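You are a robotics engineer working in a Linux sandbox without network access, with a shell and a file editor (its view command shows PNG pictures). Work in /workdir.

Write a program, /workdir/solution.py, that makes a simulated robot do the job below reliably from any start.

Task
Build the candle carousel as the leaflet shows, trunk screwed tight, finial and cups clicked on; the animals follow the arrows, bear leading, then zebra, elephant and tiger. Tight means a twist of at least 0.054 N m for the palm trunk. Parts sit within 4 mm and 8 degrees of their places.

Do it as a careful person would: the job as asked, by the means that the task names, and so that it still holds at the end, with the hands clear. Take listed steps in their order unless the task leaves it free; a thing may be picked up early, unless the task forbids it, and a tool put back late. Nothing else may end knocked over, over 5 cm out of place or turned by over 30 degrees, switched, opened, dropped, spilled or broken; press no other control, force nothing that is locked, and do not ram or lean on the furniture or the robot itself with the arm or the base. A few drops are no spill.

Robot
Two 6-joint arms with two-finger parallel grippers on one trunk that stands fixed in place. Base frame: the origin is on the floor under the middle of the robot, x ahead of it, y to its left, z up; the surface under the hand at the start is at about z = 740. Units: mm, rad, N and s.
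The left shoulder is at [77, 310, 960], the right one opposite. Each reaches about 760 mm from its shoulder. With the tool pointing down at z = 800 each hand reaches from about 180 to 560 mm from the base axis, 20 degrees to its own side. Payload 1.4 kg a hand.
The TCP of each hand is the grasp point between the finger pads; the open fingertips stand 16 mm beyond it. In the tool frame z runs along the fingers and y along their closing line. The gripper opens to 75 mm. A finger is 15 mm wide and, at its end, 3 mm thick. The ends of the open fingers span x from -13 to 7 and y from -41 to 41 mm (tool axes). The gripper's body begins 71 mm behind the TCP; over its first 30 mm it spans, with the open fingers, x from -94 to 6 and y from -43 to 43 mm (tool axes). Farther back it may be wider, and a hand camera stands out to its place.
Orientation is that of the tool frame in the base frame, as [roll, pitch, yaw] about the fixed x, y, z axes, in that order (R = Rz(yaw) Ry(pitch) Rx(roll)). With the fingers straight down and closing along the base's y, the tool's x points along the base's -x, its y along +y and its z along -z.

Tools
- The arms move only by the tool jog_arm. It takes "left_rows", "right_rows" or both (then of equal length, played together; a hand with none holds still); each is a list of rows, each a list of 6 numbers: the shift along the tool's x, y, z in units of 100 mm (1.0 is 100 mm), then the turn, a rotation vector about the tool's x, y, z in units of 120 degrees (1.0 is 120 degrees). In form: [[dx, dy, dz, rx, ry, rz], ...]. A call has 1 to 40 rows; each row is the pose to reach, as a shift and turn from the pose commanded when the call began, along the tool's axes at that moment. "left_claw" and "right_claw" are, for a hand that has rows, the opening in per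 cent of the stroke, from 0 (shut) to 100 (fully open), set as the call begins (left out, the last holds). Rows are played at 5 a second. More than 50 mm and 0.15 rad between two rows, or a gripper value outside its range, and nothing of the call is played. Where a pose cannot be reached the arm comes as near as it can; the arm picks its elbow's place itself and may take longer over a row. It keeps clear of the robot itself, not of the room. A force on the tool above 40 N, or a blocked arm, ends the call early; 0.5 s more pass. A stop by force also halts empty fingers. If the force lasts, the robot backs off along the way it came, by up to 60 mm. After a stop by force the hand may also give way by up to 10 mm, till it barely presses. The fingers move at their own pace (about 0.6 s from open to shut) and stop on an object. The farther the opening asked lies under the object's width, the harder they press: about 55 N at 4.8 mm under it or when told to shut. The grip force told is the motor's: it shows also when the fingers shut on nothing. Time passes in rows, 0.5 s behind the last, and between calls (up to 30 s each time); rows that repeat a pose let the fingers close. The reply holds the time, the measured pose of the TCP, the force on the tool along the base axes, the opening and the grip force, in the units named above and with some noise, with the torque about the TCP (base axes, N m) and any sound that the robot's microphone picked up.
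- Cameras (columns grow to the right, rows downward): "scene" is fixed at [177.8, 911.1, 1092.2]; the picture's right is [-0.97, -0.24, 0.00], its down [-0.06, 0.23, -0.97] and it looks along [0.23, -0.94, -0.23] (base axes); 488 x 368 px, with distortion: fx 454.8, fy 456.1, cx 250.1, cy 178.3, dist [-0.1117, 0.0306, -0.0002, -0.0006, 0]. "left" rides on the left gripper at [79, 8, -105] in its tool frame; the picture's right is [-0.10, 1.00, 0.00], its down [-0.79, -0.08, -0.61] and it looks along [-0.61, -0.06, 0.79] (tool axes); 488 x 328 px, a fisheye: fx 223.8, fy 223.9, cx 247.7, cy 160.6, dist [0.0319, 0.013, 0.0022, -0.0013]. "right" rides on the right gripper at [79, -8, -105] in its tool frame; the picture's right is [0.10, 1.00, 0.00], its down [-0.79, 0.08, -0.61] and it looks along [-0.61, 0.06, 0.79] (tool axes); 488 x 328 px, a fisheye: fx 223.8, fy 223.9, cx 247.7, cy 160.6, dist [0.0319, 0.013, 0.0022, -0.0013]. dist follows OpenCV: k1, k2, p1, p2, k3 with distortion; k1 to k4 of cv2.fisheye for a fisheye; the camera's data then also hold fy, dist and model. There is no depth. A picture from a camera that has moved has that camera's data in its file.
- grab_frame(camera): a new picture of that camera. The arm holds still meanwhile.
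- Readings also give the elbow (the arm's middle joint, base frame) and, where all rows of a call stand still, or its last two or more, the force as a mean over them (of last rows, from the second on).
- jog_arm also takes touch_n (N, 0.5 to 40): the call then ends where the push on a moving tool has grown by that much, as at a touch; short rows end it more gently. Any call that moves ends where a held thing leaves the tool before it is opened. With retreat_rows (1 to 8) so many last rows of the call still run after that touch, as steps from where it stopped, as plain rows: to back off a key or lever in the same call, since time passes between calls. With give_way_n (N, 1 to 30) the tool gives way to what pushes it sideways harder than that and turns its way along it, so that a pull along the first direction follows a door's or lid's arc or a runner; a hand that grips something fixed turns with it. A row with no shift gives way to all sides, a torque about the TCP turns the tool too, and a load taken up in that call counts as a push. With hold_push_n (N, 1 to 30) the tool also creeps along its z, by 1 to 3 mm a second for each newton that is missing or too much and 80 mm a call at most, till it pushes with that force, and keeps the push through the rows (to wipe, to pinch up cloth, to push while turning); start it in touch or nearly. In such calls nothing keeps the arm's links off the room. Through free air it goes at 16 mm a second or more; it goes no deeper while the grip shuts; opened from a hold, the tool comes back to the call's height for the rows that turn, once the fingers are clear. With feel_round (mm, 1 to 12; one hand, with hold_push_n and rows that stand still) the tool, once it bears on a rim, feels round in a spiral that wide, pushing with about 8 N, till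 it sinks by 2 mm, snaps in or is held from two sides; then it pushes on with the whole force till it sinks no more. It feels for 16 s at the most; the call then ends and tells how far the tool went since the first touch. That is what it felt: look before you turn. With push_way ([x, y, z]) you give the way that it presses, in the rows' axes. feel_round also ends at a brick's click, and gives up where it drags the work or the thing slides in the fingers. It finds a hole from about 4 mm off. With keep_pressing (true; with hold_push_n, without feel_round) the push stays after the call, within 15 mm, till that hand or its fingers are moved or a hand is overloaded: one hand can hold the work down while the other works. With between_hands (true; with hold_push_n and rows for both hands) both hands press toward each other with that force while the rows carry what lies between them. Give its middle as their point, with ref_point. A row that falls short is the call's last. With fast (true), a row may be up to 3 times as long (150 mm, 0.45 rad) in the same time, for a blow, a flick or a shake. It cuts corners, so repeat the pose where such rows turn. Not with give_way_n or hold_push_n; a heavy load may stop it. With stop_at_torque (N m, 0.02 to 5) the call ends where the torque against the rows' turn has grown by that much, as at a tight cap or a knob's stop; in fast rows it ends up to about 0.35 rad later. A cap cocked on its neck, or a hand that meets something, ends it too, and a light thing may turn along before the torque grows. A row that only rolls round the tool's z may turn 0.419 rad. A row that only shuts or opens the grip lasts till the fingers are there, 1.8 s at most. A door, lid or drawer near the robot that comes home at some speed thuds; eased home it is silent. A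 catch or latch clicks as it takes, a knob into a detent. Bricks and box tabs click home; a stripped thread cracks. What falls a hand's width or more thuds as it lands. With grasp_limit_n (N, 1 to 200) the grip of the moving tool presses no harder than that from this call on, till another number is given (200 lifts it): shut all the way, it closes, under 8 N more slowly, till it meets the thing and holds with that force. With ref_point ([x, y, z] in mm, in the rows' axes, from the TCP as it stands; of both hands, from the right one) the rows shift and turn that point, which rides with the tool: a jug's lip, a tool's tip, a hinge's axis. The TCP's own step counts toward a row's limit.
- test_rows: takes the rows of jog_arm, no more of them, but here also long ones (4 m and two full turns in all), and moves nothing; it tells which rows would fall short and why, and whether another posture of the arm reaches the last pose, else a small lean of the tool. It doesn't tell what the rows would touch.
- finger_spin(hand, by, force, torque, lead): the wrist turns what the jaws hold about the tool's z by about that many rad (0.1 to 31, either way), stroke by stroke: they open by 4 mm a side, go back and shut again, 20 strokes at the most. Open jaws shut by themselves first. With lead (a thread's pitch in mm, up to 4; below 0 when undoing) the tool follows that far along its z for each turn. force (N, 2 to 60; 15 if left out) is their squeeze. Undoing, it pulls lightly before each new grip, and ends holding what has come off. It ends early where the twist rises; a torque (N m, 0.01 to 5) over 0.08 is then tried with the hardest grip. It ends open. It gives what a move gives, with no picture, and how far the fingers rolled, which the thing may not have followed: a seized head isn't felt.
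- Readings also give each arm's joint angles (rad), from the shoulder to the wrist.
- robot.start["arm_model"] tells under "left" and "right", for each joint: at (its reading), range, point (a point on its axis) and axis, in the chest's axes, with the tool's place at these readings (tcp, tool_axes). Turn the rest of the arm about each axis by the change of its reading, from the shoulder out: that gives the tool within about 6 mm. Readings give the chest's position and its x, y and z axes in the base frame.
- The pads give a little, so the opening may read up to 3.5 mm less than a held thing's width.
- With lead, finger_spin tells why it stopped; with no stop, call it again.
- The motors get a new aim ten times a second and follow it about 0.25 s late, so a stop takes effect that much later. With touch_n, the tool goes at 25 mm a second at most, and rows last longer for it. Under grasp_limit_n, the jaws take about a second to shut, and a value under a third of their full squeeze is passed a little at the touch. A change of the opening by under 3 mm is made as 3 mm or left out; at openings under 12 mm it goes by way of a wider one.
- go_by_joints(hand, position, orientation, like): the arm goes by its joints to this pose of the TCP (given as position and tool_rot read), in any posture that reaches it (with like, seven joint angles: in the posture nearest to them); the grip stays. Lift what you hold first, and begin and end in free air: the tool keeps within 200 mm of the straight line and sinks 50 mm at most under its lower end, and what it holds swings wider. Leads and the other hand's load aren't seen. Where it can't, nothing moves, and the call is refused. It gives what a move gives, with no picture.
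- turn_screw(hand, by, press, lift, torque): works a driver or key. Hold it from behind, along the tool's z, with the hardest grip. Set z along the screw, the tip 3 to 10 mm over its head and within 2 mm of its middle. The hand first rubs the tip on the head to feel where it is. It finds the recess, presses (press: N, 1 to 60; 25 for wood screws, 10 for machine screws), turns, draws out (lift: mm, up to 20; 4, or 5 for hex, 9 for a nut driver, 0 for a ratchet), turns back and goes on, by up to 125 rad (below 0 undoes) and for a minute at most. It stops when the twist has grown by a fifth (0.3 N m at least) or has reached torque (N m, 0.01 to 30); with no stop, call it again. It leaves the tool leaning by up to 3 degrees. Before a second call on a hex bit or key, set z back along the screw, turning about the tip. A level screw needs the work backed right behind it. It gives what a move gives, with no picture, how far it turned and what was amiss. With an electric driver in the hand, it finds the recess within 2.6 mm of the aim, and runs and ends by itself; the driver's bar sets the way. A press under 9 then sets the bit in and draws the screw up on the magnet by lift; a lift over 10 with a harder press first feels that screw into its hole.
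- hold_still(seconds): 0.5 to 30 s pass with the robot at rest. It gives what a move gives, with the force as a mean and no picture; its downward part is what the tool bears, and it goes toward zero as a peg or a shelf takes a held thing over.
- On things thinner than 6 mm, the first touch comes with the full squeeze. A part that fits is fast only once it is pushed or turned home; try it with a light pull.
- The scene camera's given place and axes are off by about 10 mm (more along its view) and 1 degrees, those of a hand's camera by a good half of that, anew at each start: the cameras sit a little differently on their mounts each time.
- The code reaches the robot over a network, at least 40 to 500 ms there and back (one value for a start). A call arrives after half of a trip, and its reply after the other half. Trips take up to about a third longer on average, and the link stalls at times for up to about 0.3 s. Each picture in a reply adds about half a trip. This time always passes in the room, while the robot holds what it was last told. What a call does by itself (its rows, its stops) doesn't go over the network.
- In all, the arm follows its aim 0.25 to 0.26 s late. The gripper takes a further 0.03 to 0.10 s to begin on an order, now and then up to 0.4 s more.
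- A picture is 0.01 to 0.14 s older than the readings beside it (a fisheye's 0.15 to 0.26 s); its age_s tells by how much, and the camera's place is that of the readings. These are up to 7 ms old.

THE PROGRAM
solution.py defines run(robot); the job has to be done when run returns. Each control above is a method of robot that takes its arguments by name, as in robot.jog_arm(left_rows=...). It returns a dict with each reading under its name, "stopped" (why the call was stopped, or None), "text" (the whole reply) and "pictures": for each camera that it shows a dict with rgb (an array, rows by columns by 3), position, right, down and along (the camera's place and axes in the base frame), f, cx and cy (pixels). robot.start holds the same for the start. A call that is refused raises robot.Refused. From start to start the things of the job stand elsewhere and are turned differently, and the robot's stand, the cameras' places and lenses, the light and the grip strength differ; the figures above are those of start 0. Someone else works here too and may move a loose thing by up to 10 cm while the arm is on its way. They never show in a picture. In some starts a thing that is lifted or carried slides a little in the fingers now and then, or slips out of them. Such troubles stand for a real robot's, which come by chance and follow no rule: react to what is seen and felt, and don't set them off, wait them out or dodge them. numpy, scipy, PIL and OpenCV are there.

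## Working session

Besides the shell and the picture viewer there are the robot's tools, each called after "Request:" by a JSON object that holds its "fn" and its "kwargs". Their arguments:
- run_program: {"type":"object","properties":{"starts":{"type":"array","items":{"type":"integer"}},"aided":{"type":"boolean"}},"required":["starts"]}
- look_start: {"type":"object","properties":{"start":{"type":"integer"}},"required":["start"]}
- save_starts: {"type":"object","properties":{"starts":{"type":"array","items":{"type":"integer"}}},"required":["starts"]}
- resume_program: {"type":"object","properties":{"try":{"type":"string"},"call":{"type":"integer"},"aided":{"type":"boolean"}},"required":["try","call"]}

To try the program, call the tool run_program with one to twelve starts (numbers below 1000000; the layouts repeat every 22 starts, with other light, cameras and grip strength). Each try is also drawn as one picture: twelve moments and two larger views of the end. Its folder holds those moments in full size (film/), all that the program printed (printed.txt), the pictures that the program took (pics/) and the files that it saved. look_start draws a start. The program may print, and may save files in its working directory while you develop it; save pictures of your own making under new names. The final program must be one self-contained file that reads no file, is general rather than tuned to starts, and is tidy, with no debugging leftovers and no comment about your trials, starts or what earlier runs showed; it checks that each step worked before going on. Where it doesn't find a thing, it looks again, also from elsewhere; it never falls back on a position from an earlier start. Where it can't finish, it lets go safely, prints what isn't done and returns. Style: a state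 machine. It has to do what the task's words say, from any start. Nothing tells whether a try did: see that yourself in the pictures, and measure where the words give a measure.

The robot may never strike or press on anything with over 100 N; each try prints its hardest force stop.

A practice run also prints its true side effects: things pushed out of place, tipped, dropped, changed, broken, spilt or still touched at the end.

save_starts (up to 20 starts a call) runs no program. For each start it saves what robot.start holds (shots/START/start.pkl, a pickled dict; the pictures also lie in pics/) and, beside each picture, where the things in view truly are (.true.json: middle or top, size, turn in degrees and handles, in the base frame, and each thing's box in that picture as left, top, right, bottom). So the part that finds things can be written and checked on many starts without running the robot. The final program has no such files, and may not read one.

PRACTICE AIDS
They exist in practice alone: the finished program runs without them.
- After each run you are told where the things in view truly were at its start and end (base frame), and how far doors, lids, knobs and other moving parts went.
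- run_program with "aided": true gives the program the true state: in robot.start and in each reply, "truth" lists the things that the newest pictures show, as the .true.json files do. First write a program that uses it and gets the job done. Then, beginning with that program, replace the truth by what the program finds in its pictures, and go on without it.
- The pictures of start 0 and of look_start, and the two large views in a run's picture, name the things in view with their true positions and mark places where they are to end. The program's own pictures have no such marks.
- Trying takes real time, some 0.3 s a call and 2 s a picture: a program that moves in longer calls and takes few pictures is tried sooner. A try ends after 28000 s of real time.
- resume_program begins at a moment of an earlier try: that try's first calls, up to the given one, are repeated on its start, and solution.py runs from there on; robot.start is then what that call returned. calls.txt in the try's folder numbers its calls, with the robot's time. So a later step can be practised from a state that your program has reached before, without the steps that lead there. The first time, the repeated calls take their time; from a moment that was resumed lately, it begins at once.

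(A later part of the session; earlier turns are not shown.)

Request:
{"fn": "run_program", "kwargs": {"starts": [88,89,90,91,92,93,94,95,96,97,98,99], "aided": true}}

```text
start 88: the program ran to its end; ended at 2304 s after 1268 calls; force stops 0; side effects: none; picture: runs/053_start88/film.png
truly, at the start (base frame, mm): carousel base middle [485.0, -131.0, 770.0], turned -91.0 degrees; brass collar middle [389.0, 12.0, 748.0], turned -13.0 degrees; carousel turntable middle [595.0, -342.0, 761.0], turned 123.0 degrees; wooden tiger middle [291.0, 55.0, 758.0], turned 34.0 degrees; wooden elephant middle [370.0, 184.0, 760.0], turned 131.0 degrees; wooden zebra middle [276.0, 190.0, 763.0], turned 2.0 degrees; wooden bear middle [316.0, -58.0, 758.0], turned -130.0 degrees; palm crown middle [322.0, -300.0, 751.0], turned 98.0 degrees; carousel fan middle [428.0, -360.0, 754.0], turned 100.0 degrees; thin red candle middle [389.0, 123.0, 779.0], turned 88.0 degrees; thin red candle middle [439.0, 121.0, 779.0], turned 88.0 degrees; thin red candle middle [489.0, 120.0, 779.0], turned 88.0 degrees; thin red candle middle [539.0, 118.0, 779.0], turned 88.0 degrees; palm trunk middle [592.0, 66.0, 813.0], turned 88.0 degrees; brass finial middle [612.0, -92.0, 750.0], turned 63.0 degrees; candle cup middle [636.0, -19.0, 755.0], turned 72.0 degrees
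truly, at the end (base frame, mm): carousel base middle [502.0, -206.0, 770.0], turned 177.0 degrees; brass collar middle [502.0, -206.0, 766.0], turned -146.0 degrees; carousel turntable middle [578.0, -179.0, 811.0], turned -68.0 degrees; wooden tiger middle [657.0, -102.0, 758.0], turned -167.0 degrees; wooden elephant middle [633.0, -172.0, 747.0], turned -88.0 degrees; wooden zebra middle [639.0, -337.0, 747.0], turned -178.0 degrees; wooden bear middle [603.0, -131.0, 747.0], turned -158.0 degrees; palm crown middle [667.0, -138.0, 805.0], turned 116.0 degrees; carousel fan middle [694.0, -125.0, 804.0], turned 112.0 degrees; thin red candle middle [389.0, 123.0, 779.0], turned 88.0 degrees; thin red candle middle [439.0, 121.0, 779.0], turned 88.0 degrees; thin red candle middle [489.0, 120.0, 779.0], turned 88.0 degrees; thin red candle middle [539.0, 118.0, 779.0], turned 88.0 degrees; palm trunk middle [649.0, -146.0, 807.0], turned -63.0 degrees; brass finial middle [613.0, -92.0, 750.0], turned 62.0 degrees; candle cup middle [636.0, -19.0, 755.0], turned 72.0 degrees
pick: the right hand fell short
insert: the elephant does not go in
insert: the elephant does not go in
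look_again: the fan is not where it was
not done: fan, finial, cup, cup, cup, cup, candle, candle, candle, candle

start 89: the program ran to its end; ended at 1397 s after 1009 calls; force stops 0; side effects: none; picture: runs/053_start89/film.png
truly, at the start (base frame, mm): carousel base middle [533.0, -115.0, 770.0], turned -90.0 degrees; brass collar middle [387.0, -69.0, 748.0], turned 5.0 degrees; carousel turntable middle [649.0, -323.0, 761.0], turned 143.0 degrees; wooden tiger middle [705.0, -144.0, 758.0], turned -90.0 degrees; wooden elephant middle [391.0, -5.0, 760.0], turned 88.0 degrees; wooden zebra middle [366.0, -197.0, 763.0], turned 148.0 degrees; wooden bear middle [372.0, -135.0, 758.0], turned 81.0 degrees; palm crown middle [356.0, -275.0, 751.0], turned 81.0 degrees; carousel fan middle [483.0, -344.0, 754.0], turned 92.0 degrees; thin red candle middle [443.0, 110.0, 779.0], turned 90.0 degrees; thin red candle middle [493.0, 110.0, 779.0], turned 90.0 degrees; thin red candle middle [543.0, 110.0, 779.0], turned 90.0 degrees; thin red candle middle [593.0, 110.0, 779.0], turned 90.0 degrees; palm trunk middle [648.0, 60.0, 813.0], turned 90.0 degrees; brass finial middle [443.0, 177.0, 750.0], turned 121.0 degrees; candle cup middle [526.0, 198.0, 755.0], turned 38.0 degrees
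truly, at the end (base frame, mm): carousel base middle [497.0, -140.0, 770.0], turned -92.0 degrees; carousel turntable middle [497.0, -140.0, 795.0], turned -61.0 degrees; wooden tiger middle [480.0, -109.0, 796.0], turned -151.0 degrees; wooden elephant middle [467.0, -159.0, 798.0], turned -61.0 degrees; wooden zebra middle [517.0, -170.0, 801.0], turned 30.0 degrees; wooden bear middle [528.0, -120.0, 796.0], turned 119.0 degrees; palm crown middle [498.0, -139.0, 889.0], turned 98.0 degrees; carousel fan middle [498.0, -140.0, 914.0], turned 115.0 degrees; thin red candle middle [443.0, 110.0, 779.0], turned 90.0 degrees; thin red candle middle [493.0, 110.0, 779.0], turned 90.0 degrees; thin red candle middle [543.0, 110.0, 779.0], turned 90.0 degrees; thin red candle middle [593.0, 110.0, 779.0], turned 90.0 degrees; palm trunk middle [497.0, -140.0, 873.0], turned -120.0 degrees; brass finial middle [497.0, -140.0, 942.0], turned 145.0 degrees; candle cup middle [798.0, 69.0, 754.0], turned 116.0 degrees; candle cup middle [551.0, -197.0, 773.0], turned 110.0 degrees
pick: the cup is not where it was
pick: the cup is not where it was
pick: the fingers shut to 0 mm on the cup
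pick: the cup is not where it was
plan: the cup is out of reach
plan: the cup is out of reach
plan: the cup is out of reach
plan: the cup is out of reach
plan: the cup is out of reach
plan: the cup is out of reach
plan: the cup is out of reach
plan: the cup is out of reach
plan: the cup is out of reach
plan: the cup is out of reach
plan: the cup is out of reach
plan: the cup is out of reach
not done: cup, candle, candle, candle, candle

start 90: the program ran to its end; ended at 1710 s after 788 calls; force stops 0; side effects: none; picture: runs/053_start90/film.png
truly, at the start (base frame, mm): carousel base middle [524.0, -205.0, 770.0], turned -91.0 degrees; brass collar middle [446.0, -347.0, 748.0], turned -161.0 degrees; carousel turntable middle [586.0, -382.0, 761.0], turned 99.0 degrees; wooden tiger middle [307.0, -84.0, 758.0], turned -169.0 degrees; wooden elephant middle [371.0, 100.0, 760.0], turned -180.0 degrees; wooden zebra middle [331.0, -252.0, 763.0], turned 70.0 degrees; wooden bear middle [572.0, 93.0, 758.0], turned 107.0 degrees; palm crown middle [346.0, -344.0, 751.0], turned 108.0 degrees; carousel fan middle [406.0, -462.0, 754.0], turned 91.0 degrees; thin red candle middle [393.0, 10.0, 779.0], turned 90.0 degrees; thin red candle middle [443.0, 10.0, 779.0], turned 90.0 degrees; thin red candle middle [493.0, 10.0, 779.0], turned 90.0 degrees; thin red candle middle [543.0, 10.0, 779.0], turned 90.0 degrees; palm trunk middle [598.0, -40.0, 813.0], turned 90.0 degrees; brass finial middle [679.0, 58.0, 750.0], turned 130.0 degrees; candle cup middle [358.0, -17.0, 757.0], turned 1.0 degrees
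truly, at the end (base frame, mm): carousel base middle [524.0, -205.0, 770.0], turned -91.0 degrees; brass collar middle [524.0, -204.0, 766.0], turned -146.0 degrees; carousel turntable middle [582.0, -320.0, 772.0], turned 124.0 degrees; wooden tiger middle [307.0, -84.0, 758.0], turned -169.0 degrees; wooden elephant middle [371.0, 100.0, 760.0], turned -180.0 degrees; wooden zebra middle [331.0, -252.0, 763.0], turned 70.0 degrees; wooden bear middle [572.0, 93.0, 758.0], turned 107.0 degrees; palm crown middle [346.0, -344.0, 751.0], turned 108.0 degrees; carousel fan middle [406.0, -462.0, 754.0], turned 91.0 degrees; thin red candle middle [393.0, 10.0, 779.0], turned 90.0 degrees; thin red candle middle [443.0, 10.0, 779.0], turned 90.0 degrees; thin red candle middle [493.0, 10.0, 779.0], turned 90.0 degrees; thin red candle middle [543.0, 10.0, 779.0], turned 90.0 degrees; palm trunk middle [598.0, -40.0, 813.0], turned 90.0 degrees; brass finial middle [679.0, 58.0, 750.0], turned 130.0 degrees; candle cup middle [358.0, -17.0, 757.0], turned 1.0 degrees
insert: stopped in row 5 (right hand): the held thing left the tool; the commanded pose is now the measured one
the turntable has slipped out of the fingers
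pick: the turntable is not where it was
pick: the turntable is not where it was
pick: the turntable is not where it was
pick: the turntable is not where it was
pick: the turntable is not where it was
pick: the turntable is not where it was
pick: the turntable is not where it was
not done: turntable, bear, zebra, elephant, tiger, trunk, crown, fan, finial, cup, cup, cup, cup, candle, candle, candle, candle

start 91: the program ran to its end; ended at 2351 s after 1600 calls; force stops 0; side effects: none; picture: runs/053_start91/film.png
truly, at the start (base frame, mm): carousel base middle [562.0, -134.0, 770.0], turned -179.0 degrees; brass collar middle [350.0, -154.0, 748.0], turned 176.0 degrees; carousel turntable middle [627.0, -386.0, 761.0], turned -66.0 degrees; wooden tiger middle [438.0, 146.0, 758.0], turned 133.0 degrees; wooden elephant middle [342.0, 52.0, 760.0], turned -77.0 degrees; wooden zebra middle [423.0, -130.0, 763.0], turned 58.0 degrees; wooden bear middle [399.0, -275.0, 758.0], turned 110.0 degrees; palm crown middle [346.0, -383.0, 751.0], turned -70.0 degrees; carousel fan middle [478.0, -410.0, 754.0], turned 100.0 degrees; thin red candle middle [443.0, 60.0, 779.0], turned 90.0 degrees; thin red candle middle [493.0, 60.0, 779.0], turned 90.0 degrees; thin red candle middle [543.0, 60.0, 779.0], turned 90.0 degrees; thin red candle middle [593.0, 60.0, 779.0], turned 90.0 degrees; palm trunk middle [648.0, 10.0, 813.0], turned 90.0 degrees; brass finial middle [659.0, 106.0, 750.0], turned -18.0 degrees; candle cup middle [384.0, -41.0, 755.0], turned -65.0 degrees
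truly, at the end (base frame, mm): carousel base middle [504.0, -177.0, 770.0], turned -180.0 degrees; carousel turntable middle [504.0, -177.0, 795.0], turned 147.0 degrees; wooden tiger middle [535.0, -196.0, 796.0], turned 57.0 degrees; wooden elephant middle [523.0, -145.0, 798.0], turned 147.0 degrees; wooden zebra middle [473.0, -159.0, 801.0], turned -123.0 degrees; wooden bear middle [486.0, -208.0, 796.0], turned -33.0 degrees; palm crown middle [504.0, -177.0, 889.0], turned -20.0 degrees; carousel fan middle [504.0, -177.0, 914.0], turned -178.0 degrees; thin red candle middle [560.0, -232.0, 803.0], turned 60.0 degrees; thin red candle middle [449.0, -122.0, 803.0], turned 41.0 degrees; thin red candle middle [450.0, -232.0, 803.0], turned 65.0 degrees; thin red candle middle [559.0, -121.0, 803.0], turned 19.0 degrees; palm trunk middle [504.0, -177.0, 873.0], turned -113.0 degrees; brass finial middle [504.0, -177.0, 942.0], turned -118.0 degrees; candle cup middle [449.0, -122.0, 773.0], turned -66.0 degrees; candle cup middle [560.0, -231.0, 773.0], turned -113.0 degrees
verify: the turntable is not where it was
pick: the trunk is not where it was
click: the finial is not where it was
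click: the finial is not where it was
insert: stopped in row 9 (right hand): the held thing left the tool; the commanded pose is now the measured one
the cup has slipped out of the fingers
click: the fingers shut to 0 mm on the cup
click: the cup is not where it was
verify: the cup is not where it was
the carousel is built

start 92: the program ran to its end; ended at 2118 s after 1403 calls; force stops 0; side effects: none; picture: runs/053_start92/film.png
truly, at the start (base frame, mm): carousel base middle [573.0, -123.0, 770.0], turned -89.0 degrees; brass collar middle [556.0, -255.0, 748.0], turned -131.0 degrees; carousel turntable middle [686.0, -362.0, 761.0], turned -77.0 degrees; wooden tiger middle [454.0, 182.0, 758.0], turned 82.0 degrees; wooden elephant middle [385.0, -14.0, 760.0], turned -113.0 degrees; wooden zebra middle [420.0, -338.0, 763.0], turned 133.0 degrees; wooden bear middle [384.0, 103.0, 758.0], turned -11.0 degrees; palm crown middle [421.0, -227.0, 751.0], turned -97.0 degrees; carousel fan middle [530.0, -362.0, 754.0], turned 95.0 degrees; thin red candle middle [451.0, 117.0, 779.0], turned 86.0 degrees; thin red candle middle [501.0, 113.0, 779.0], turned 86.0 degrees; thin red candle middle [551.0, 110.0, 779.0], turned 86.0 degrees; thin red candle middle [601.0, 106.0, 779.0], turned 86.0 degrees; palm trunk middle [652.0, 52.0, 813.0], turned 86.0 degrees; brass finial middle [728.0, -174.0, 750.0], turned -75.0 degrees; candle cup middle [375.0, -76.0, 755.0], turned 101.0 degrees
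truly, at the end (base frame, mm): carousel base middle [506.0, -172.0, 770.0], turned -88.0 degrees; carousel turntable middle [505.0, -172.0, 795.0], turned 127.0 degrees; wooden tiger middle [484.0, -144.0, 796.0], turned -143.0 degrees; wooden elephant middle [479.0, -196.0, 798.0], turned -53.0 degrees; wooden zebra middle [529.0, -200.0, 801.0], turned 37.0 degrees; wooden bear middle [533.0, -148.0, 796.0], turned 127.0 degrees; palm crown middle [506.0, -172.0, 889.0], turned -92.0 degrees; carousel fan middle [506.0, -172.0, 914.0], turned 118.0 degrees; thin red candle middle [451.0, 117.0, 779.0], turned 86.0 degrees; thin red candle middle [501.0, 113.0, 779.0], turned 86.0 degrees; thin red candle middle [551.0, 110.0, 779.0], turned 86.0 degrees; thin red candle middle [601.0, 106.0, 779.0], turned 86.0 degrees; brass finial middle [505.0, -172.0, 942.0], turned 124.0 degrees; candle cup middle [449.0, -118.0, 773.0], turned 119.0 degrees; candle cup middle [452.0, -229.0, 773.0], turned -137.0 degrees; candle cup middle [559.0, -115.0, 773.0], turned -159.0 degrees
pick: no room for the right hand at the finial
pick: no room for the right hand at the finial
insert: stopped in row 5 (left hand): the held thing left the tool; the commanded pose is now the measured one
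the cup has slipped out of the fingers
insert: the cup does not go in
insert: the cup does not go in
plan: no hand can bring the cup to its place
plan: no hand can bring the cup to its place
plan: no hand can bring the cup to its place
plan: no hand can bring the cup to its place
plan: no hand can bring the cup to its place
plan: no hand can bring the cup to its place
plan: no hand can bring the cup to its place
plan: no hand can bring the cup to its place
plan: no hand can bring the cup to its place
plan: no hand can bring the cup to its place
plan: no hand can bring the cup to its place
not done: cup, candle, candle, candle, candle

start 93: the program ran to its end; ended at 1658 s after 909 calls; force stops 0; side effects: none; picture: runs/053_start93/film.png
truly, at the start (base frame, mm): carousel base middle [533.0, -115.0, 770.0], turned -90.0 degrees; brass collar middle [330.0, -66.0, 748.0], turned 66.0 degrees; carousel turntable middle [639.0, -297.0, 761.0], turned -78.0 degrees; wooden tiger middle [393.0, -49.0, 758.0], turned 99.0 degrees; wooden elephant middle [348.0, 158.0, 760.0], turned -55.0 degrees; wooden zebra middle [321.0, 30.0, 763.0], turned 88.0 degrees; wooden bear middle [388.0, -145.0, 758.0], turned 34.0 degrees; palm crown middle [376.0, -209.0, 751.0], turned -180.0 degrees; carousel fan middle [489.0, -347.0, 754.0], turned 93.0 degrees; thin red candle middle [443.0, 110.0, 779.0], turned 90.0 degrees; thin red candle middle [493.0, 110.0, 779.0], turned 90.0 degrees; thin red candle middle [543.0, 110.0, 779.0], turned 90.0 degrees; thin red candle middle [593.0, 110.0, 779.0], turned 90.0 degrees; palm trunk middle [648.0, 60.0, 813.0], turned 90.0 degrees; brass finial middle [542.0, 21.0, 750.0], turned 170.0 degrees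; candle cup middle [442.0, 192.0, 755.0], turned -74.0 degrees
truly, at the end (base frame, mm): carousel base middle [533.0, -115.0, 770.0], turned -90.0 degrees; carousel turntable middle [533.0, -115.0, 795.0], turned 120.0 degrees; wooden tiger middle [503.0, -134.0, 796.0], turned -60.0 degrees; wooden elephant middle [553.0, -145.0, 798.0], turned 31.0 degrees; wooden zebra middle [563.0, -96.0, 801.0], turned 120.0 degrees; wooden bear middle [513.0, -85.0, 796.0], turned -150.0 degrees; palm crown middle [533.0, -115.0, 889.0], turned 175.0 degrees; carousel fan middle [489.0, -347.0, 754.0], turned 93.0 degrees; thin red candle middle [443.0, 110.0, 779.0], turned 90.0 degrees; thin red candle middle [493.0, 110.0, 779.0], turned 90.0 degrees; thin red candle middle [543.0, 110.0, 779.0], turned 90.0 degrees; thin red candle middle [593.0, 110.0, 779.0], turned 90.0 degrees; palm trunk middle [533.0, -115.0, 873.0], turned -120.0 degrees; brass finial middle [542.0, 21.0, 750.0], turned 170.0 degrees; candle cup middle [442.0, 192.0, 755.0], turned -74.0 degrees; candle cup middle [673.0, -33.0, 755.0], turned 146.0 degrees
look_again: the crown is not where it was
not done: crown, fan, finial, cup, cup, cup, cup, candle, candle, candle, candle

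start 94: the program ran to its end; ended at 2837 s after 1884 calls; force stops 0; side effects: none; picture: runs/053_start94/film.png
truly, at the start (base frame, mm): carousel base middle [483.0, -115.0, 770.0], turned -90.0 degrees; brass collar middle [349.0, -45.0, 748.0], turned -84.0 degrees; carousel turntable middle [570.0, -316.0, 761.0], turned -75.0 degrees; wooden tiger middle [500.0, 192.0, 758.0], turned -96.0 degrees; wooden elephant middle [296.0, -66.0, 760.0], turned 102.0 degrees; wooden zebra middle [299.0, -418.0, 763.0], turned 20.0 degrees; wooden bear middle [307.0, 75.0, 758.0], turned -154.0 degrees; palm crown middle [309.0, -167.0, 751.0], turned -123.0 degrees; carousel fan middle [423.0, -355.0, 754.0], turned 105.0 degrees; thin red candle middle [381.0, 110.0, 779.0], turned 91.0 degrees; thin red candle middle [431.0, 110.0, 779.0], turned 91.0 degrees; thin red candle middle [481.0, 111.0, 779.0], turned 91.0 degrees; thin red candle middle [531.0, 112.0, 779.0], turned 91.0 degrees; palm trunk middle [586.0, 62.0, 813.0], turned 91.0 degrees; brass finial middle [554.0, 50.0, 768.0], turned 82.0 degrees; candle cup middle [271.0, 14.0, 755.0], turned 96.0 degrees
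truly, at the end (base frame, mm): carousel base middle [483.0, -115.0, 770.0], turned -90.0 degrees; carousel turntable middle [483.0, -115.0, 795.0], turned 129.0 degrees; wooden tiger middle [506.0, -142.0, 796.0], turned 40.0 degrees; wooden elephant middle [510.0, -90.0, 798.0], turned 129.0 degrees; wooden zebra middle [459.0, -88.0, 801.0], turned -141.0 degrees; wooden bear middle [457.0, -140.0, 796.0], turned -51.0 degrees; palm crown middle [483.0, -115.0, 889.0], turned -131.0 degrees; carousel fan middle [484.0, -115.0, 914.0], turned 130.0 degrees; thin red candle middle [538.0, -60.0, 803.0], turned 16.0 degrees; thin red candle middle [538.0, -170.0, 803.0], turned 121.0 degrees; thin red candle middle [428.0, -60.0, 803.0], turned 42.0 degrees; thin red candle middle [428.0, -171.0, 803.0], turned 80.0 degrees; palm trunk middle [483.0, -115.0, 873.0], turned -139.0 degrees; brass finial middle [483.0, -115.0, 942.0], turned 138.0 degrees; candle cup middle [538.0, -170.0, 773.0], turned 22.0 degrees; candle cup middle [538.0, -60.0, 773.0], turned 57.0 degrees
insert: the cup does not go in
insert: no room for the left hand at the cup
insert: the candle does not go in
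insert: the candle does not go in
the carousel is built

start 95: the program ran to its end; ended at 2472 s after 1618 calls; force stops 0; side effects: none; picture: runs/053_start95/film.png
truly, at the start (base frame, mm): carousel base middle [461.0, -80.0, 770.0], turned -88.0 degrees; brass collar middle [605.0, -174.0, 748.0], turned -50.0 degrees; carousel turntable middle [572.0, -299.0, 761.0], turned -71.0 degrees; wooden tiger middle [296.0, -366.0, 758.0], turned -29.0 degrees; wooden elephant middle [292.0, 167.0, 760.0], turned 45.0 degrees; wooden zebra middle [388.0, -234.0, 763.0], turned 5.0 degrees; wooden bear middle [305.0, 41.0, 758.0], turned 84.0 degrees; palm crown middle [291.0, -158.0, 751.0], turned 122.0 degrees; carousel fan middle [423.0, -350.0, 754.0], turned 93.0 degrees; thin red candle middle [393.0, 110.0, 779.0], turned 90.0 degrees; thin red candle middle [443.0, 110.0, 779.0], turned 90.0 degrees; thin red candle middle [493.0, 110.0, 779.0], turned 90.0 degrees; thin red candle middle [543.0, 110.0, 779.0], turned 90.0 degrees; palm trunk middle [598.0, 60.0, 813.0], turned 90.0 degrees; brass finial middle [606.0, -49.0, 750.0], turned 92.0 degrees; candle cup middle [393.0, 60.0, 763.0], turned 90.0 degrees
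truly, at the end (base frame, mm): carousel base middle [461.0, -80.0, 770.0], turned -88.0 degrees; carousel turntable middle [461.0, -81.0, 795.0], turned 149.0 degrees; wooden tiger middle [492.0, -98.0, 796.0], turned 59.0 degrees; wooden elephant middle [478.0, -49.0, 798.0], turned 149.0 degrees; wooden zebra middle [430.0, -64.0, 801.0], turned -121.0 degrees; wooden bear middle [445.0, -113.0, 796.0], turned -31.0 degrees; palm crown middle [461.0, -80.0, 889.0], turned 100.0 degrees; carousel fan middle [461.0, -81.0, 914.0], turned 130.0 degrees; thin red candle middle [518.0, -134.0, 803.0], turned -149.0 degrees; thin red candle middle [408.0, -137.0, 803.0], turned 31.0 degrees; thin red candle middle [404.0, -27.0, 803.0], turned 62.0 degrees; thin red candle middle [514.0, -23.0, 803.0], turned 10.0 degrees; palm trunk middle [461.0, -81.0, 873.0], turned -130.0 degrees; brass finial middle [461.0, -81.0, 942.0], turned -166.0 degrees; candle cup middle [408.0, -137.0, 773.0], turned 67.0 degrees; candle cup middle [404.0, -27.0, 773.0], turned 19.0 degrees
insert: the cup does not go in
insert: the candle does not go in
the carousel is built

start 96: the program ran to its end; ended at 833 s after 467 calls; force stops 0; side effects: none; picture: runs/053_start96/film.png
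truly, at the start (base frame, mm): carousel base middle [433.0, -115.0, 770.0], turned -90.0 degrees; brass collar middle [294.0, -89.0, 748.0], turned 34.0 degrees; carousel turntable middle [532.0, -309.0, 761.0], turned -76.0 degrees; wooden tiger middle [291.0, 67.0, 758.0], turned 83.0 degrees; wooden elephant middle [614.0, 178.0, 760.0], turned 120.0 degrees; wooden zebra middle [239.0, 199.0, 763.0], turned -63.0 degrees; wooden bear middle [518.0, 172.0, 758.0], turned -119.0 degrees; palm crown middle [271.0, -259.0, 751.0], turned 110.0 degrees; carousel fan middle [362.0, -360.0, 754.0], turned 94.0 degrees; thin red candle middle [345.0, 107.0, 779.0], turned 92.0 degrees; thin red candle middle [395.0, 109.0, 779.0], turned 92.0 degrees; thin red candle middle [445.0, 110.0, 779.0], turned 92.0 degrees; thin red candle middle [495.0, 112.0, 779.0], turned 92.0 degrees; palm trunk middle [551.0, 64.0, 813.0], turned 92.0 degrees; brass finial middle [279.0, -27.0, 750.0], turned -153.0 degrees; candle cup middle [724.0, 111.0, 755.0], turned 60.0 degrees
truly, at the end (base frame, mm): carousel base middle [433.0, -115.0, 770.0], turned -90.0 degrees; carousel turntable middle [433.0, -115.0, 795.0], turned -20.0 degrees; wooden tiger middle [291.0, 67.0, 758.0], turned 83.0 degrees; wooden elephant middle [595.0, 166.0, 747.0], turned 121.0 degrees; wooden zebra middle [443.0, -80.0, 801.0], turned 161.0 degrees; wooden bear middle [399.0, -106.0, 796.0], turned -110.0 degrees; palm crown middle [271.0, -259.0, 751.0], turned 110.0 degrees; carousel fan middle [362.0, -360.0, 754.0], turned 94.0 degrees; thin red candle middle [345.0, 107.0, 779.0], turned 92.0 degrees; thin red candle middle [395.0, 109.0, 779.0], turned 92.0 degrees; thin red candle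 middle [445.0, 110.0, 779.0], turned 92.0 degrees; thin red candle middle [495.0, 112.0, 779.0], turned 92.0 degrees; palm trunk middle [551.0, 64.0, 813.0], turned 92.0 degrees; brass finial middle [279.0, -27.0, 750.0], turned -153.0 degrees; candle cup middle [724.0, 111.0, 755.0], turned 60.0 degrees; candle cup middle [649.0, 76.0, 755.0], turned -104.0 degrees
pick: the elephant is not where it was
pick: no room for the left hand at the elephant
pick: no room for the left hand at the elephant
pick: the elephant is not where it was
not done: elephant, tiger, trunk, crown, fan, finial, cup, cup, cup, cup, candle, candle, candle, candle

start 97: the program ran to its end; ended at 2194 s after 1357 calls; force stops 0; side effects: none; picture: runs/053_start97/film.png
truly, at the start (base frame, mm): carousel base middle [533.0, -165.0, 770.0], turned -90.0 degrees; brass collar middle [664.0, -122.0, 748.0], turned -54.0 degrees; carousel turntable middle [638.0, -370.0, 761.0], turned -100.0 degrees; wooden tiger middle [353.0, -391.0, 758.0], turned 90.0 degrees; wooden elephant middle [353.0, -122.0, 760.0], turned 122.0 degrees; wooden zebra middle [443.0, 94.0, 763.0], turned 65.0 degrees; wooden bear middle [454.0, 151.0, 758.0], turned 20.0 degrees; palm crown middle [371.0, -256.0, 751.0], turned -151.0 degrees; carousel fan middle [472.0, -437.0, 754.0], turned 175.0 degrees; thin red candle middle [412.0, 21.0, 779.0], turned 93.0 degrees; thin red candle middle [462.0, 24.0, 779.0], turned 93.0 degrees; thin red candle middle [512.0, 27.0, 779.0], turned 93.0 degrees; thin red candle middle [562.0, 30.0, 779.0], turned 93.0 degrees; palm trunk middle [619.0, -16.0, 813.0], turned 93.0 degrees; brass finial middle [613.0, 148.0, 750.0], turned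 43.0 degrees; candle cup middle [572.0, 91.0, 755.0], turned 157.0 degrees
truly, at the end (base frame, mm): carousel base middle [532.0, -166.0, 770.0], turned -90.0 degrees; carousel turntable middle [532.0, -165.0, 795.0], turned 133.0 degrees; wooden tiger middle [506.0, -190.0, 796.0], turned -47.0 degrees; wooden elephant middle [558.0, -190.0, 798.0], turned 43.0 degrees; wooden zebra middle [558.0, -140.0, 801.0], turned 133.0 degrees; wooden bear middle [506.0, -141.0, 796.0], turned -137.0 degrees; palm crown middle [532.0, -166.0, 889.0], turned -138.0 degrees; carousel fan middle [532.0, -166.0, 914.0], turned -140.0 degrees; thin red candle middle [587.0, -221.0, 803.0], turned -146.0 degrees; thin red candle middle [588.0, -111.0, 803.0], turned 58.0 degrees; thin red candle middle [477.0, -110.0, 803.0], turned 103.0 degrees; thin red candle middle [477.0, -221.0, 803.0], turned 109.0 degrees; palm trunk middle [532.0, -165.0, 873.0], turned -123.0 degrees; brass finial middle [532.0, -165.0, 942.0], turned 117.0 degrees; candle cup middle [587.0, -221.0, 773.0], turned -118.0 degrees; candle cup middle [587.0, -110.0, 773.0], turned -163.0 degrees
insert: the cup does not go in
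the carousel is built

start 98: the program ran to its end; ended at 3122 s after 1693 calls; force stops 0; side effects: none; picture: runs/053_start98/film.png
truly, at the start (base frame, mm): carousel base middle [433.0, -115.0, 770.0], turned -90.0 degrees; brass collar middle [355.0, -245.0, 748.0], turned 118.0 degrees; carousel turntable middle [556.0, -384.0, 761.0], turned 95.0 degrees; wooden tiger middle [368.0, 178.0, 758.0], turned 9.0 degrees; wooden elephant middle [629.0, 182.0, 760.0], turned 52.0 degrees; wooden zebra middle [260.0, -157.0, 763.0], turned 68.0 degrees; wooden bear middle [292.0, -47.0, 758.0], turned -60.0 degrees; palm crown middle [284.0, -294.0, 751.0], turned 97.0 degrees; carousel fan middle [407.0, -352.0, 754.0], turned 95.0 degrees; thin red candle middle [318.0, 106.0, 779.0], turned 84.0 degrees; thin red candle middle [368.0, 101.0, 779.0], turned 84.0 degrees; thin red candle middle [417.0, 96.0, 779.0], turned 84.0 degrees; thin red candle middle [467.0, 91.0, 779.0], turned 84.0 degrees; palm trunk middle [517.0, 36.0, 813.0], turned 84.0 degrees; brass finial middle [492.0, 175.0, 750.0], turned 9.0 degrees; candle cup middle [603.0, 104.0, 755.0], turned -146.0 degrees
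truly, at the end (base frame, mm): carousel base middle [433.0, -116.0, 770.0], turned -90.0 degrees; carousel turntable middle [433.0, -116.0, 795.0], turned -53.0 degrees; wooden tiger middle [455.0, -144.0, 796.0], turned 37.0 degrees; wooden elephant middle [461.0, -93.0, 798.0], turned 127.0 degrees; wooden zebra middle [410.0, -88.0, 801.0], turned -143.0 degrees; wooden bear middle [406.0, -140.0, 796.0], turned -53.0 degrees; palm crown middle [433.0, -116.0, 889.0], turned 95.0 degrees; carousel fan middle [433.0, -116.0, 914.0], turned 140.0 degrees; thin red candle middle [488.0, -61.0, 803.0], turned -95.0 degrees; thin red candle middle [488.0, -171.0, 803.0], turned 65.0 degrees; thin red candle middle [378.0, -171.0, 803.0], turned 76.0 degrees; thin red candle middle [378.0, -60.0, 803.0], turned 55.0 degrees; palm trunk middle [433.0, -116.0, 873.0], turned -148.0 degrees; brass finial middle [433.0, -116.0, 942.0], turned 121.0 degrees; candle cup middle [488.0, -61.0, 773.0], turned 126.0 degrees; candle cup middle [378.0, -171.0, 773.0], turned -15.0 degrees
insert: the left hand fell short
insert: no room for the left hand at the elephant
insert: the cup does not go in
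insert: the cup does not go in
insert: stopped in row 7 (left hand): the held thing left the tool; the commanded pose is now the measured one
the cup has slipped out of the fingers
the carousel is built

start 99: the program ran to its end; ended at 570 s after 351 calls; force stops 0; side effects: carousel tiger is still touched; picture: runs/053_start99/film.png
truly, at the start (base frame, mm): carousel base middle [383.0, -165.0, 770.0], turned -90.0 degrees; brass collar middle [255.0, -140.0, 748.0], turned 24.0 degrees; carousel turntable middle [488.0, -352.0, 761.0], turned -73.0 degrees; wooden tiger middle [199.0, -57.0, 758.0], turned 139.0 degrees; wooden elephant middle [508.0, 139.0, 760.0], turned 2.0 degrees; wooden zebra middle [208.0, 102.0, 763.0], turned 157.0 degrees; wooden bear middle [227.0, -218.0, 758.0], turned 101.0 degrees; palm crown middle [197.0, -339.0, 751.0], turned -97.0 degrees; carousel fan middle [329.0, -386.0, 754.0], turned 96.0 degrees; thin red candle middle [284.0, 75.0, 779.0], turned 87.0 degrees; thin red candle middle [334.0, 73.0, 779.0], turned 87.0 degrees; thin red candle middle [384.0, 70.0, 779.0], turned 87.0 degrees; thin red candle middle [434.0, 68.0, 779.0], turned 87.0 degrees; palm trunk middle [486.0, 15.0, 813.0], turned 87.0 degrees; brass finial middle [209.0, 21.0, 750.0], turned -90.0 degrees; candle cup middle [318.0, 166.0, 755.0], turned -1.0 degrees
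truly, at the end (base frame, mm): carousel base middle [383.0, -165.0, 770.0], turned -90.0 degrees; carousel turntable middle [383.0, -165.0, 795.0], turned -22.0 degrees; wooden tiger middle [284.0, 378.0, 992.0], turned 180.0 degrees; wooden elephant middle [417.0, -177.0, 798.0], turned 68.0 degrees; wooden zebra middle [394.0, -131.0, 801.0], turned 157.0 degrees; wooden bear middle [348.0, -154.0, 796.0], turned -113.0 degrees; palm crown middle [197.0, -339.0, 751.0], turned -97.0 degrees; carousel fan middle [329.0, -386.0, 754.0], turned 96.0 degrees; thin red candle middle [284.0, 75.0, 779.0], turned 87.0 degrees; thin red candle middle [334.0, 73.0, 779.0], turned 87.0 degrees; thin red candle middle [384.0, 70.0, 779.0], turned 87.0 degrees; thin red candle middle [434.0, 68.0, 779.0], turned 87.0 degrees; palm trunk middle [486.0, 15.0, 813.0], turned 87.0 degrees; brass finial middle [209.0, 21.0, 750.0], turned -90.0 degrees; candle cup middle [318.0, 166.0, 755.0], turned -1.0 degrees; candle cup middle [662.0, 90.0, 755.0], turned -99.0 degrees
pick: the right hand fell short
set_down: the right hand fell short
recover: the right hand fell short
recover: the right hand fell short
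recover: the right hand fell short
recover: the right hand fell short
recover: the right hand fell short
recover: the right hand fell short
recover: the right hand fell short
recover: the right hand fell short
recover: the right hand fell short
recover: the right hand fell short
finish: the right hand fell short
not done: tiger, trunk, crown, fan, finial, cup, cup, cup, cup, candle, candle, candle, candle
```

```bash
cd /workdir && wc -l src/*.py && cat src/m_main.py
```

```text
   141 src/a_kin.py
   135 src/b_cam.py
   137 src/c_cal.py
   244 src/d_parts.py
   175 src/e_fit.py
    64 src/e_paint.py
   218 src/e_see.py
   188 src/f_arm.py
   286 src/g_room.py
   307 src/h_plan.py
   122 src/j_stock.py
   279 src/k_hand.py
   307 src/m_main.py
    69 src/x_debug.py
  2672 total

# ------------------------------------------------------------ the state machine

CLICK_PUSHES = {"finial": (22.0, 28.0, 32.0), "cup": (27.0, 34.0, 34.0)}   # N
RUNNING_PUSH = 7.0    # N; keeps the turntable still while the trunk's thread runs
TIGHT_PUSH = 24.0     # N; under it the turntable turns along only at a twist of some 0.09 N m
PATIENCE = 12         # attempts at one step

# The left hand's poses for the survey (x, y, z, and yaw, pitch and roll in degrees); the right hand mirrors them.
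TOUR = np.array([(290, 330, 960, 0, -12, 0), (420, 330, 950, 0, 0, 0), (550, 320, 950, 0, 22, 0), (520, 200, 960, -20, 30, 25),
                 (400, 230, 950, -80, 5, 0), (300, 130, 950, -30, -5, 0), (430, 110, 960, -25, 8, -20), (550, 100, 960, -20, 42, 0),
                 (420, 170, 950, 30, 18, 15), (370, 170, 960, 70, 5, -10), (330, 270, 1000, 0, 30, -25),
                 (300, 20, 1000, -35, 25, 20), (400, 0, 980, -60, 35, 0), (470, 260, 1090, 0, 35, 0)], float)
TABLE_LOW, TABLE_HIGH = np.array([140.0, -600]), np.array([800.0, 300])
SEARCH_SPOTS = np.array([(x, y, TABLE) for y in (-390, -220, -20, 150) for x in (290, 450, 620)])


class Builder:
    """Each state is a method that gives the next state; any trouble leads to recover."""

    def __init__(self, robot):
        self.link = Link(robot)
        self.room = Room(self.link.arms)
        self.hands = {arm.side: Hand(arm, self.room) for arm in self.link.arms}
        self.hand = self.hands["right"]   # the one at work
        self.part = self.held = self.target = self.trouble = None
        self.last_seen, self.unchecked, self.shunned, self.attempts = None, None, [], 0

    def run(self):
        state = self.survey
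        while state:
            try:
                state = state()
            except Trouble as trouble:
                print(f"{state.__name__}: {trouble}")
                self.trouble, self.attempts = trouble, self.attempts + 1
                state = self.recover if self.attempts < PATIENCE else self.finish

    def put_to_work(self, side):
        self.hand = self.hands[side]
        self.hand.partner().park()
        return self.hand

    def look_at(self, point, count, thing=None):
        return self.put_to_work("left" if point[1] > 0 else "right").overview(point, count, thing)

    def step_done(self):
        self.held, self.shunned, self.attempts = None, [], 0
        return self.choose

    def survey(self):
        """Pictures the table with both hands, calibrates the arms by these pictures and finds the things."""
        room, shots = self.room, []
        calibrations = [arm.calibration for arm in room.arms]
        for arm in room.arms:
            arm.measure_mount(self.link.robot.start)
            arm.anchor()
            arm.swing(PARK[arm.side], PARK_AXES)
        for arm, mirror in zip(room.arms, (-1, 1)):
            for pose in TOUR * [1, mirror, 1, mirror, 1, mirror]:
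                arm.swing(pose[:3], tool_axes(*np.radians(pose[3:])))
                shots.append(arm.look())
            arm.swing(PARK[arm.side], PARK_AXES)
        calibrate(shots, calibrations)
        for calibration in calibrations:
            calibration.table_hue = table_hue([shot for shot in shots if shot.side == calibration.side])
        room.things = []
        take_stock(room, Chart(shots, TABLE_LOW, TABLE_HIGH), BIG_THINGS, rise=3)
        if not (room.named("base") and room.named("rack")):
            raise Trouble("the base or the rack is not in sight")
        level_by(room.things, shots, calibrations)
        take_stock(room, Chart(shots, TABLE_LOW, TABLE_HIGH), SMALL_THINGS)
        refit_all(room.things, shots, 2.5)
        level_by(room.things, shots, calibrations)
        room.clutter = Clutter(shots, room.things)
        for arm in room.arms:
            arm.locate()
            arm.anchor()
        return self.step_done()

    def choose(self):
        """Takes up the first of the leaflet's steps that is not done."""
        room, base = self.room, self.room.named("base")[0]
        if self.attempts >= PATIENCE:
            return self.finish
        for name, count in STEPS.items():
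            seated = [part for part in room.named(name) if part.seat]
            loose = [part for part in room.named(name) if not part.seat]
            self.part = next((part for part in seated if name in PROUD and not part.fast), None)
            if self.part:
                return self.screw if name == "trunk" else self.click
            if len(seated) < count:
                if name == "cup" and len(seated) >= 2 and range_of(base.position) > FAR_RANGE and norm(plan_tow(room, base)[1]):
                    return self.tow
                if len(seated) + len(loose) < count and (self.last_seen is not None or not loose):
                    return self.search
                self.part = min(loose, key=lambda part: norm(part.position - base.position))
                return self.plan
        return self.inspect

    def plan(self):
        """Settles the next move; as the carousel grows, parts that it would hem in are brought forward."""
        room, seats = self.room, free_seats(self.room, self.part.name)
        if self.part.name == "bear" and len(seats) > 1:
            price_pockets(room, seats)
        early = self.part.name in ("turntable", "trunk") and self.attempts < PATIENCE / 2 and stranded(room)
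        self.part, arm, self.held, self.target = (plan_fetch(room, early, self.shunned) if early
                                                  else plan_transfer(room, self.part, seats, self.shunned))
        self.put_to_work(arm.side)
        return self.pick

    def pick(self):
        self.hand.pick(self.part, self.held)
        return self.insert if isinstance(self.target, Seat) else self.set_down

    def set_down(self):
        self.room.fetched.append(self.hand.set_down(self.target))
        self.held, self.attempts = None, self.attempts + 1
        return self.choose

    def insert(self):
        clicks = self.link.clicks
        self.hand.insert(self.target)
        self.part = self.hand.release()
        self.seat_part(self.target)
        self.part.fast = self.link.clicks > clicks and self.part.name in CLICK_PUSHES
        return self.verify

    def seat_part(self, seat):
        part = self.part
        if part.name == "turntable":
            seat.yaw = part.yaw() - seat.host.yaw()
        part.seat, part.shape = seat, SEATED_SHAPES.get(part.name, part.shape)
        part.take(seat.thing())

    def verify(self):
        """Lets go of a seated part and, unless it was heard to click home, sees that it sits well."""
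        part = self.part
        self.hand.leave(part, self.held.width + DROP_SLACK)
        sits = (part.fast and part.name in CLICK_PUSHES) or sight_on_seat(self.room, part, part.seat, self.hand.views_here())[1]
        return self.step_done() if sits else self.look_again

    def look_again(self):
        """Looks from more sides at a part that may not sit well; if it does not, it counts as loose, or as missing."""
        part = self.part
        seen, sits = sight_on_seat(self.room, part, part.seat, self.look_at(part.middle(), 4, part))
        if sits:
            return self.step_done()
        part.seat, part.fast, part.shape = None, False, SHAPES[part.name]
        if seen is None:
            raise Lost(part)
        part.take(seen)
        raise Trouble(f"the {part.name} does not sit well")

    def click(self):
        """Grips a seated cup or finial anew and pushes it down till it is heard to click."""
        pushes = CLICK_PUSHES[self.part.name]
        arm, self.held = plan_grip(self.room, self.part, pushes[-1], self.shunned)
        self.put_to_work(arm.side).grasp(self.part, self.held, DROP_SLACK, (0, 14))
        clicks = self.link.clicks
        for push in pushes:
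            arm.follow(np.tile(arm.true_joints, (5, 1)), push)
            trace("pushed", push, arm.tcp - arm.goal[0], arm.force, self.link.clicks - clicks)
            if self.link.clicks > clicks:
                self.part.fast = True
                return self.verify
        raise Trouble(f"the {self.part.name} does not click")

    def screw(self):
        """Runs the trunk down, stroke by stroke, then turns on under a hard push till the turntable goes along."""
        arm, self.held, axes, angle = plan_strokes(self.room, self.part, TIGHT_PUSH)
        hand, opening = self.put_to_work(arm.side), self.held.width + PICK_SLACK
        centre = hand.grasp(self.part, self.held, PICK_SLACK, LIFTS, (self.part.axes.T @ axes @ self.held.axes)[None]).position
        push = RUNNING_PUSH
        for _ in range(int(14 * np.pi / angle)):
            follow_turntable(self.room, [arm.look()])
            hand.swivel(centre, -angle, push)
            arm.grip(opening)
            hand.swivel(centre, angle)
            went_along = follow_turntable(self.room, [arm.look()]) < -angle / 2
            if went_along and push == TIGHT_PUSH:
                self.part.fast = True
                return self.verify
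            push = TIGHT_PUSH if went_along else push
            arm.settle(1.0, 1)
            hand.close_on(self.held, opening)
        raise Trouble("the trunk does not get tight")

    def tow(self):
        """Draws the carousel nearer by a clicked cup, so that the far studs come within reach."""
        room, base = self.room, self.room.named("base")[0]
        self.attempts += 1
        self.part, shift = plan_tow(room, base)
        arm, self.held = plan_grip(room, self.part, 0.0, self.shunned)
        hand = self.put_to_work(arm.side)
        hand.grasp(self.part, self.held, DROP_SLACK, (0, 14))
        start, path = arm.tcp, arm.line(arm.tcp + shift, arm.goal[1], 6)
        free = np.logical_and.accumulate(room.clear(arm, path, arm.width + DROP_SLACK, skip=room.carousel()))
        if not free.any():
            raise Trouble("no room to draw the carousel nearer")
        arm.follow(path[free], learn=False)
        arm.relax()
        trace("towed", shift, arm.tcp - start, free.mean())
        room.correct(base, towed(base, self.part, (arm.tcp - start) * [1, 1, 0]))
        hand.leave(self.part, self.held.width + DROP_SLACK)
        relocate(room, base, hand.views_here())
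        self.held = None
        return self.choose

    def search(self):
        """Looks for what is missing: around the place where it was last seen, else all over the table."""
        room, place, self.last_seen = self.room, self.last_seen, None
        count = len(room.things)
        if place is not None:
            spot = np.r_[place[:2], TABLE + 10]
            take_stock(room, Chart(self.look_at(spot, 4), spot[:2] - 170, spot[:2] + 170), BIG_THINGS + SMALL_THINGS)
        else:
            shots = [shot for spot in SEARCH_SPOTS for shot in self.look_at(spot, 2 + self.attempts % 2)]
            take_stock(room, Chart(shots, TABLE_LOW, TABLE_HIGH), BIG_THINGS + SMALL_THINGS)
            self.attempts += 3 * (len(room.things) == count)
        return self.choose

    def find_carousel(self):
        self.picture_carousel()
        return self.choose

    def picture_carousel(self):
        """Finds the base anew, and how far the turntable has turned; gives the pictures."""
        room, base = self.room, self.room.named("base")[0]
        shots = self.look_at(base.point([0, 0, 40]), 5)
        loose = [thing for thing in room.things if thing not in room.carousel()]
        seen = sight(room, base, shots) or next(iter(Chart(shots, base.position[:2] - 230, base.position[:2] + 230).find(["base"], loose)), None)
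        if seen is None:
            raise Lost(base)
        room.correct(base, seen.moved(axes=rot_z(base.yaw() + wrap(seen.yaw() - base.yaw(), np.pi / 2))))
        for turntable in room.named("turntable"):
            if turntable.seat:
                follow_turntable(room, shots)
                guesses = [(turntable.moved(axes=rot_z(angle) @ turntable.axes), doubt(1, 0.1, 0.6)) for angle in (0, -0.3, 0.3, -0.6, 0.6)]
                room.correct(turntable, best_fit(guesses, shots, room.others(turntable)))
        return shots

    def recover(self):
        """Frees the hand after a trouble, and takes note of what has gone astray."""
        room, arm, lost = self.room, self.hand.arm, getattr(self.trouble, "thing", None)
        if room.clutter is None:
            return self.survey
        self.link.call("hold_still", seconds=0.5)
        if self.held and not lost:
            self.shunned.append((arm.side, self.held))
        if arm.held and is_empty(arm, arm.held):
            print(f"the {arm.held.name} has slipped out of the fingers")
            part, arm.held = arm.load(), None
            if isinstance(self.target, Seat) and norm((part.position - self.target.thing().position)[:2]) < 8:
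                self.part = part
                room.things.append(part)
                self.seat_part(self.target)
                return self.verify
            self.last_seen = part.middle()
        self.free_hand()
        self.held = None
        if lost in room.carousel():
            return self.find_carousel
        if lost in room.things:
            room.things.remove(lost)
            self.last_seen = lost.middle()
        return self.choose

    def free_hand(self):
        """Sets a held part down where that is easiest, as it hangs if need be, or opens the fingers."""
        room, arm = self.room, self.hand.arm
        if arm.held:
            self.hand.partner().park()
            rests = rests_for(room, self.part) + [self.part]
            askew = rests_for(room, self.part, [arm.load().axes])
            costs = [Holds.single(arm.held, leans=DROP_LEANS).options(room, arm, rest, DROP_SLACK, LIFTS)[0].min()
                     + norm(rest.position - arm.tcp) / 100 + 5 * (rest.axes[2, 2] < 0.9) + 30 * (rest in askew) for rest in rests + askew]
            self.hand.set_down((rests + askew)[np.argmin(costs)])
        elif self.held and arm.width < self.held.width + 3:
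            arm.relax()
            arm.grip(self.held.width + DROP_SLACK)

    def inspect(self):
        """Looks the finished carousel over for parts that have come out of their seats."""
        if self.unchecked is None:
            shots = self.picture_carousel()
            self.unchecked = [part for part in self.room.carousel() if part.name in (*ANIMALS, "candle")
                              and not sight_on_seat(self.room, part, part.seat, shots)[1]]
        if not self.unchecked:
            return self.finish
        self.part = self.unchecked.pop()
        return self.look_again

    def finish(self):
        """Takes the hands clear, and tells what is left undone."""
        for step in (self.free_hand, self.hand.partner().park, self.hand.park) if self.room.clutter else ():
            try:
                step()
            except Trouble as trouble:
                print(f"finish: {trouble}")
        done = Counter(part.name for part in self.room.things if part.seat and (part.fast or part.name not in PROUD))
        undone = Counter(STEPS) - done
        print("not done: " + ", ".join(undone.elements()) if undone else "the carousel is built")


def run(robot):
    Builder(robot).run()
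```

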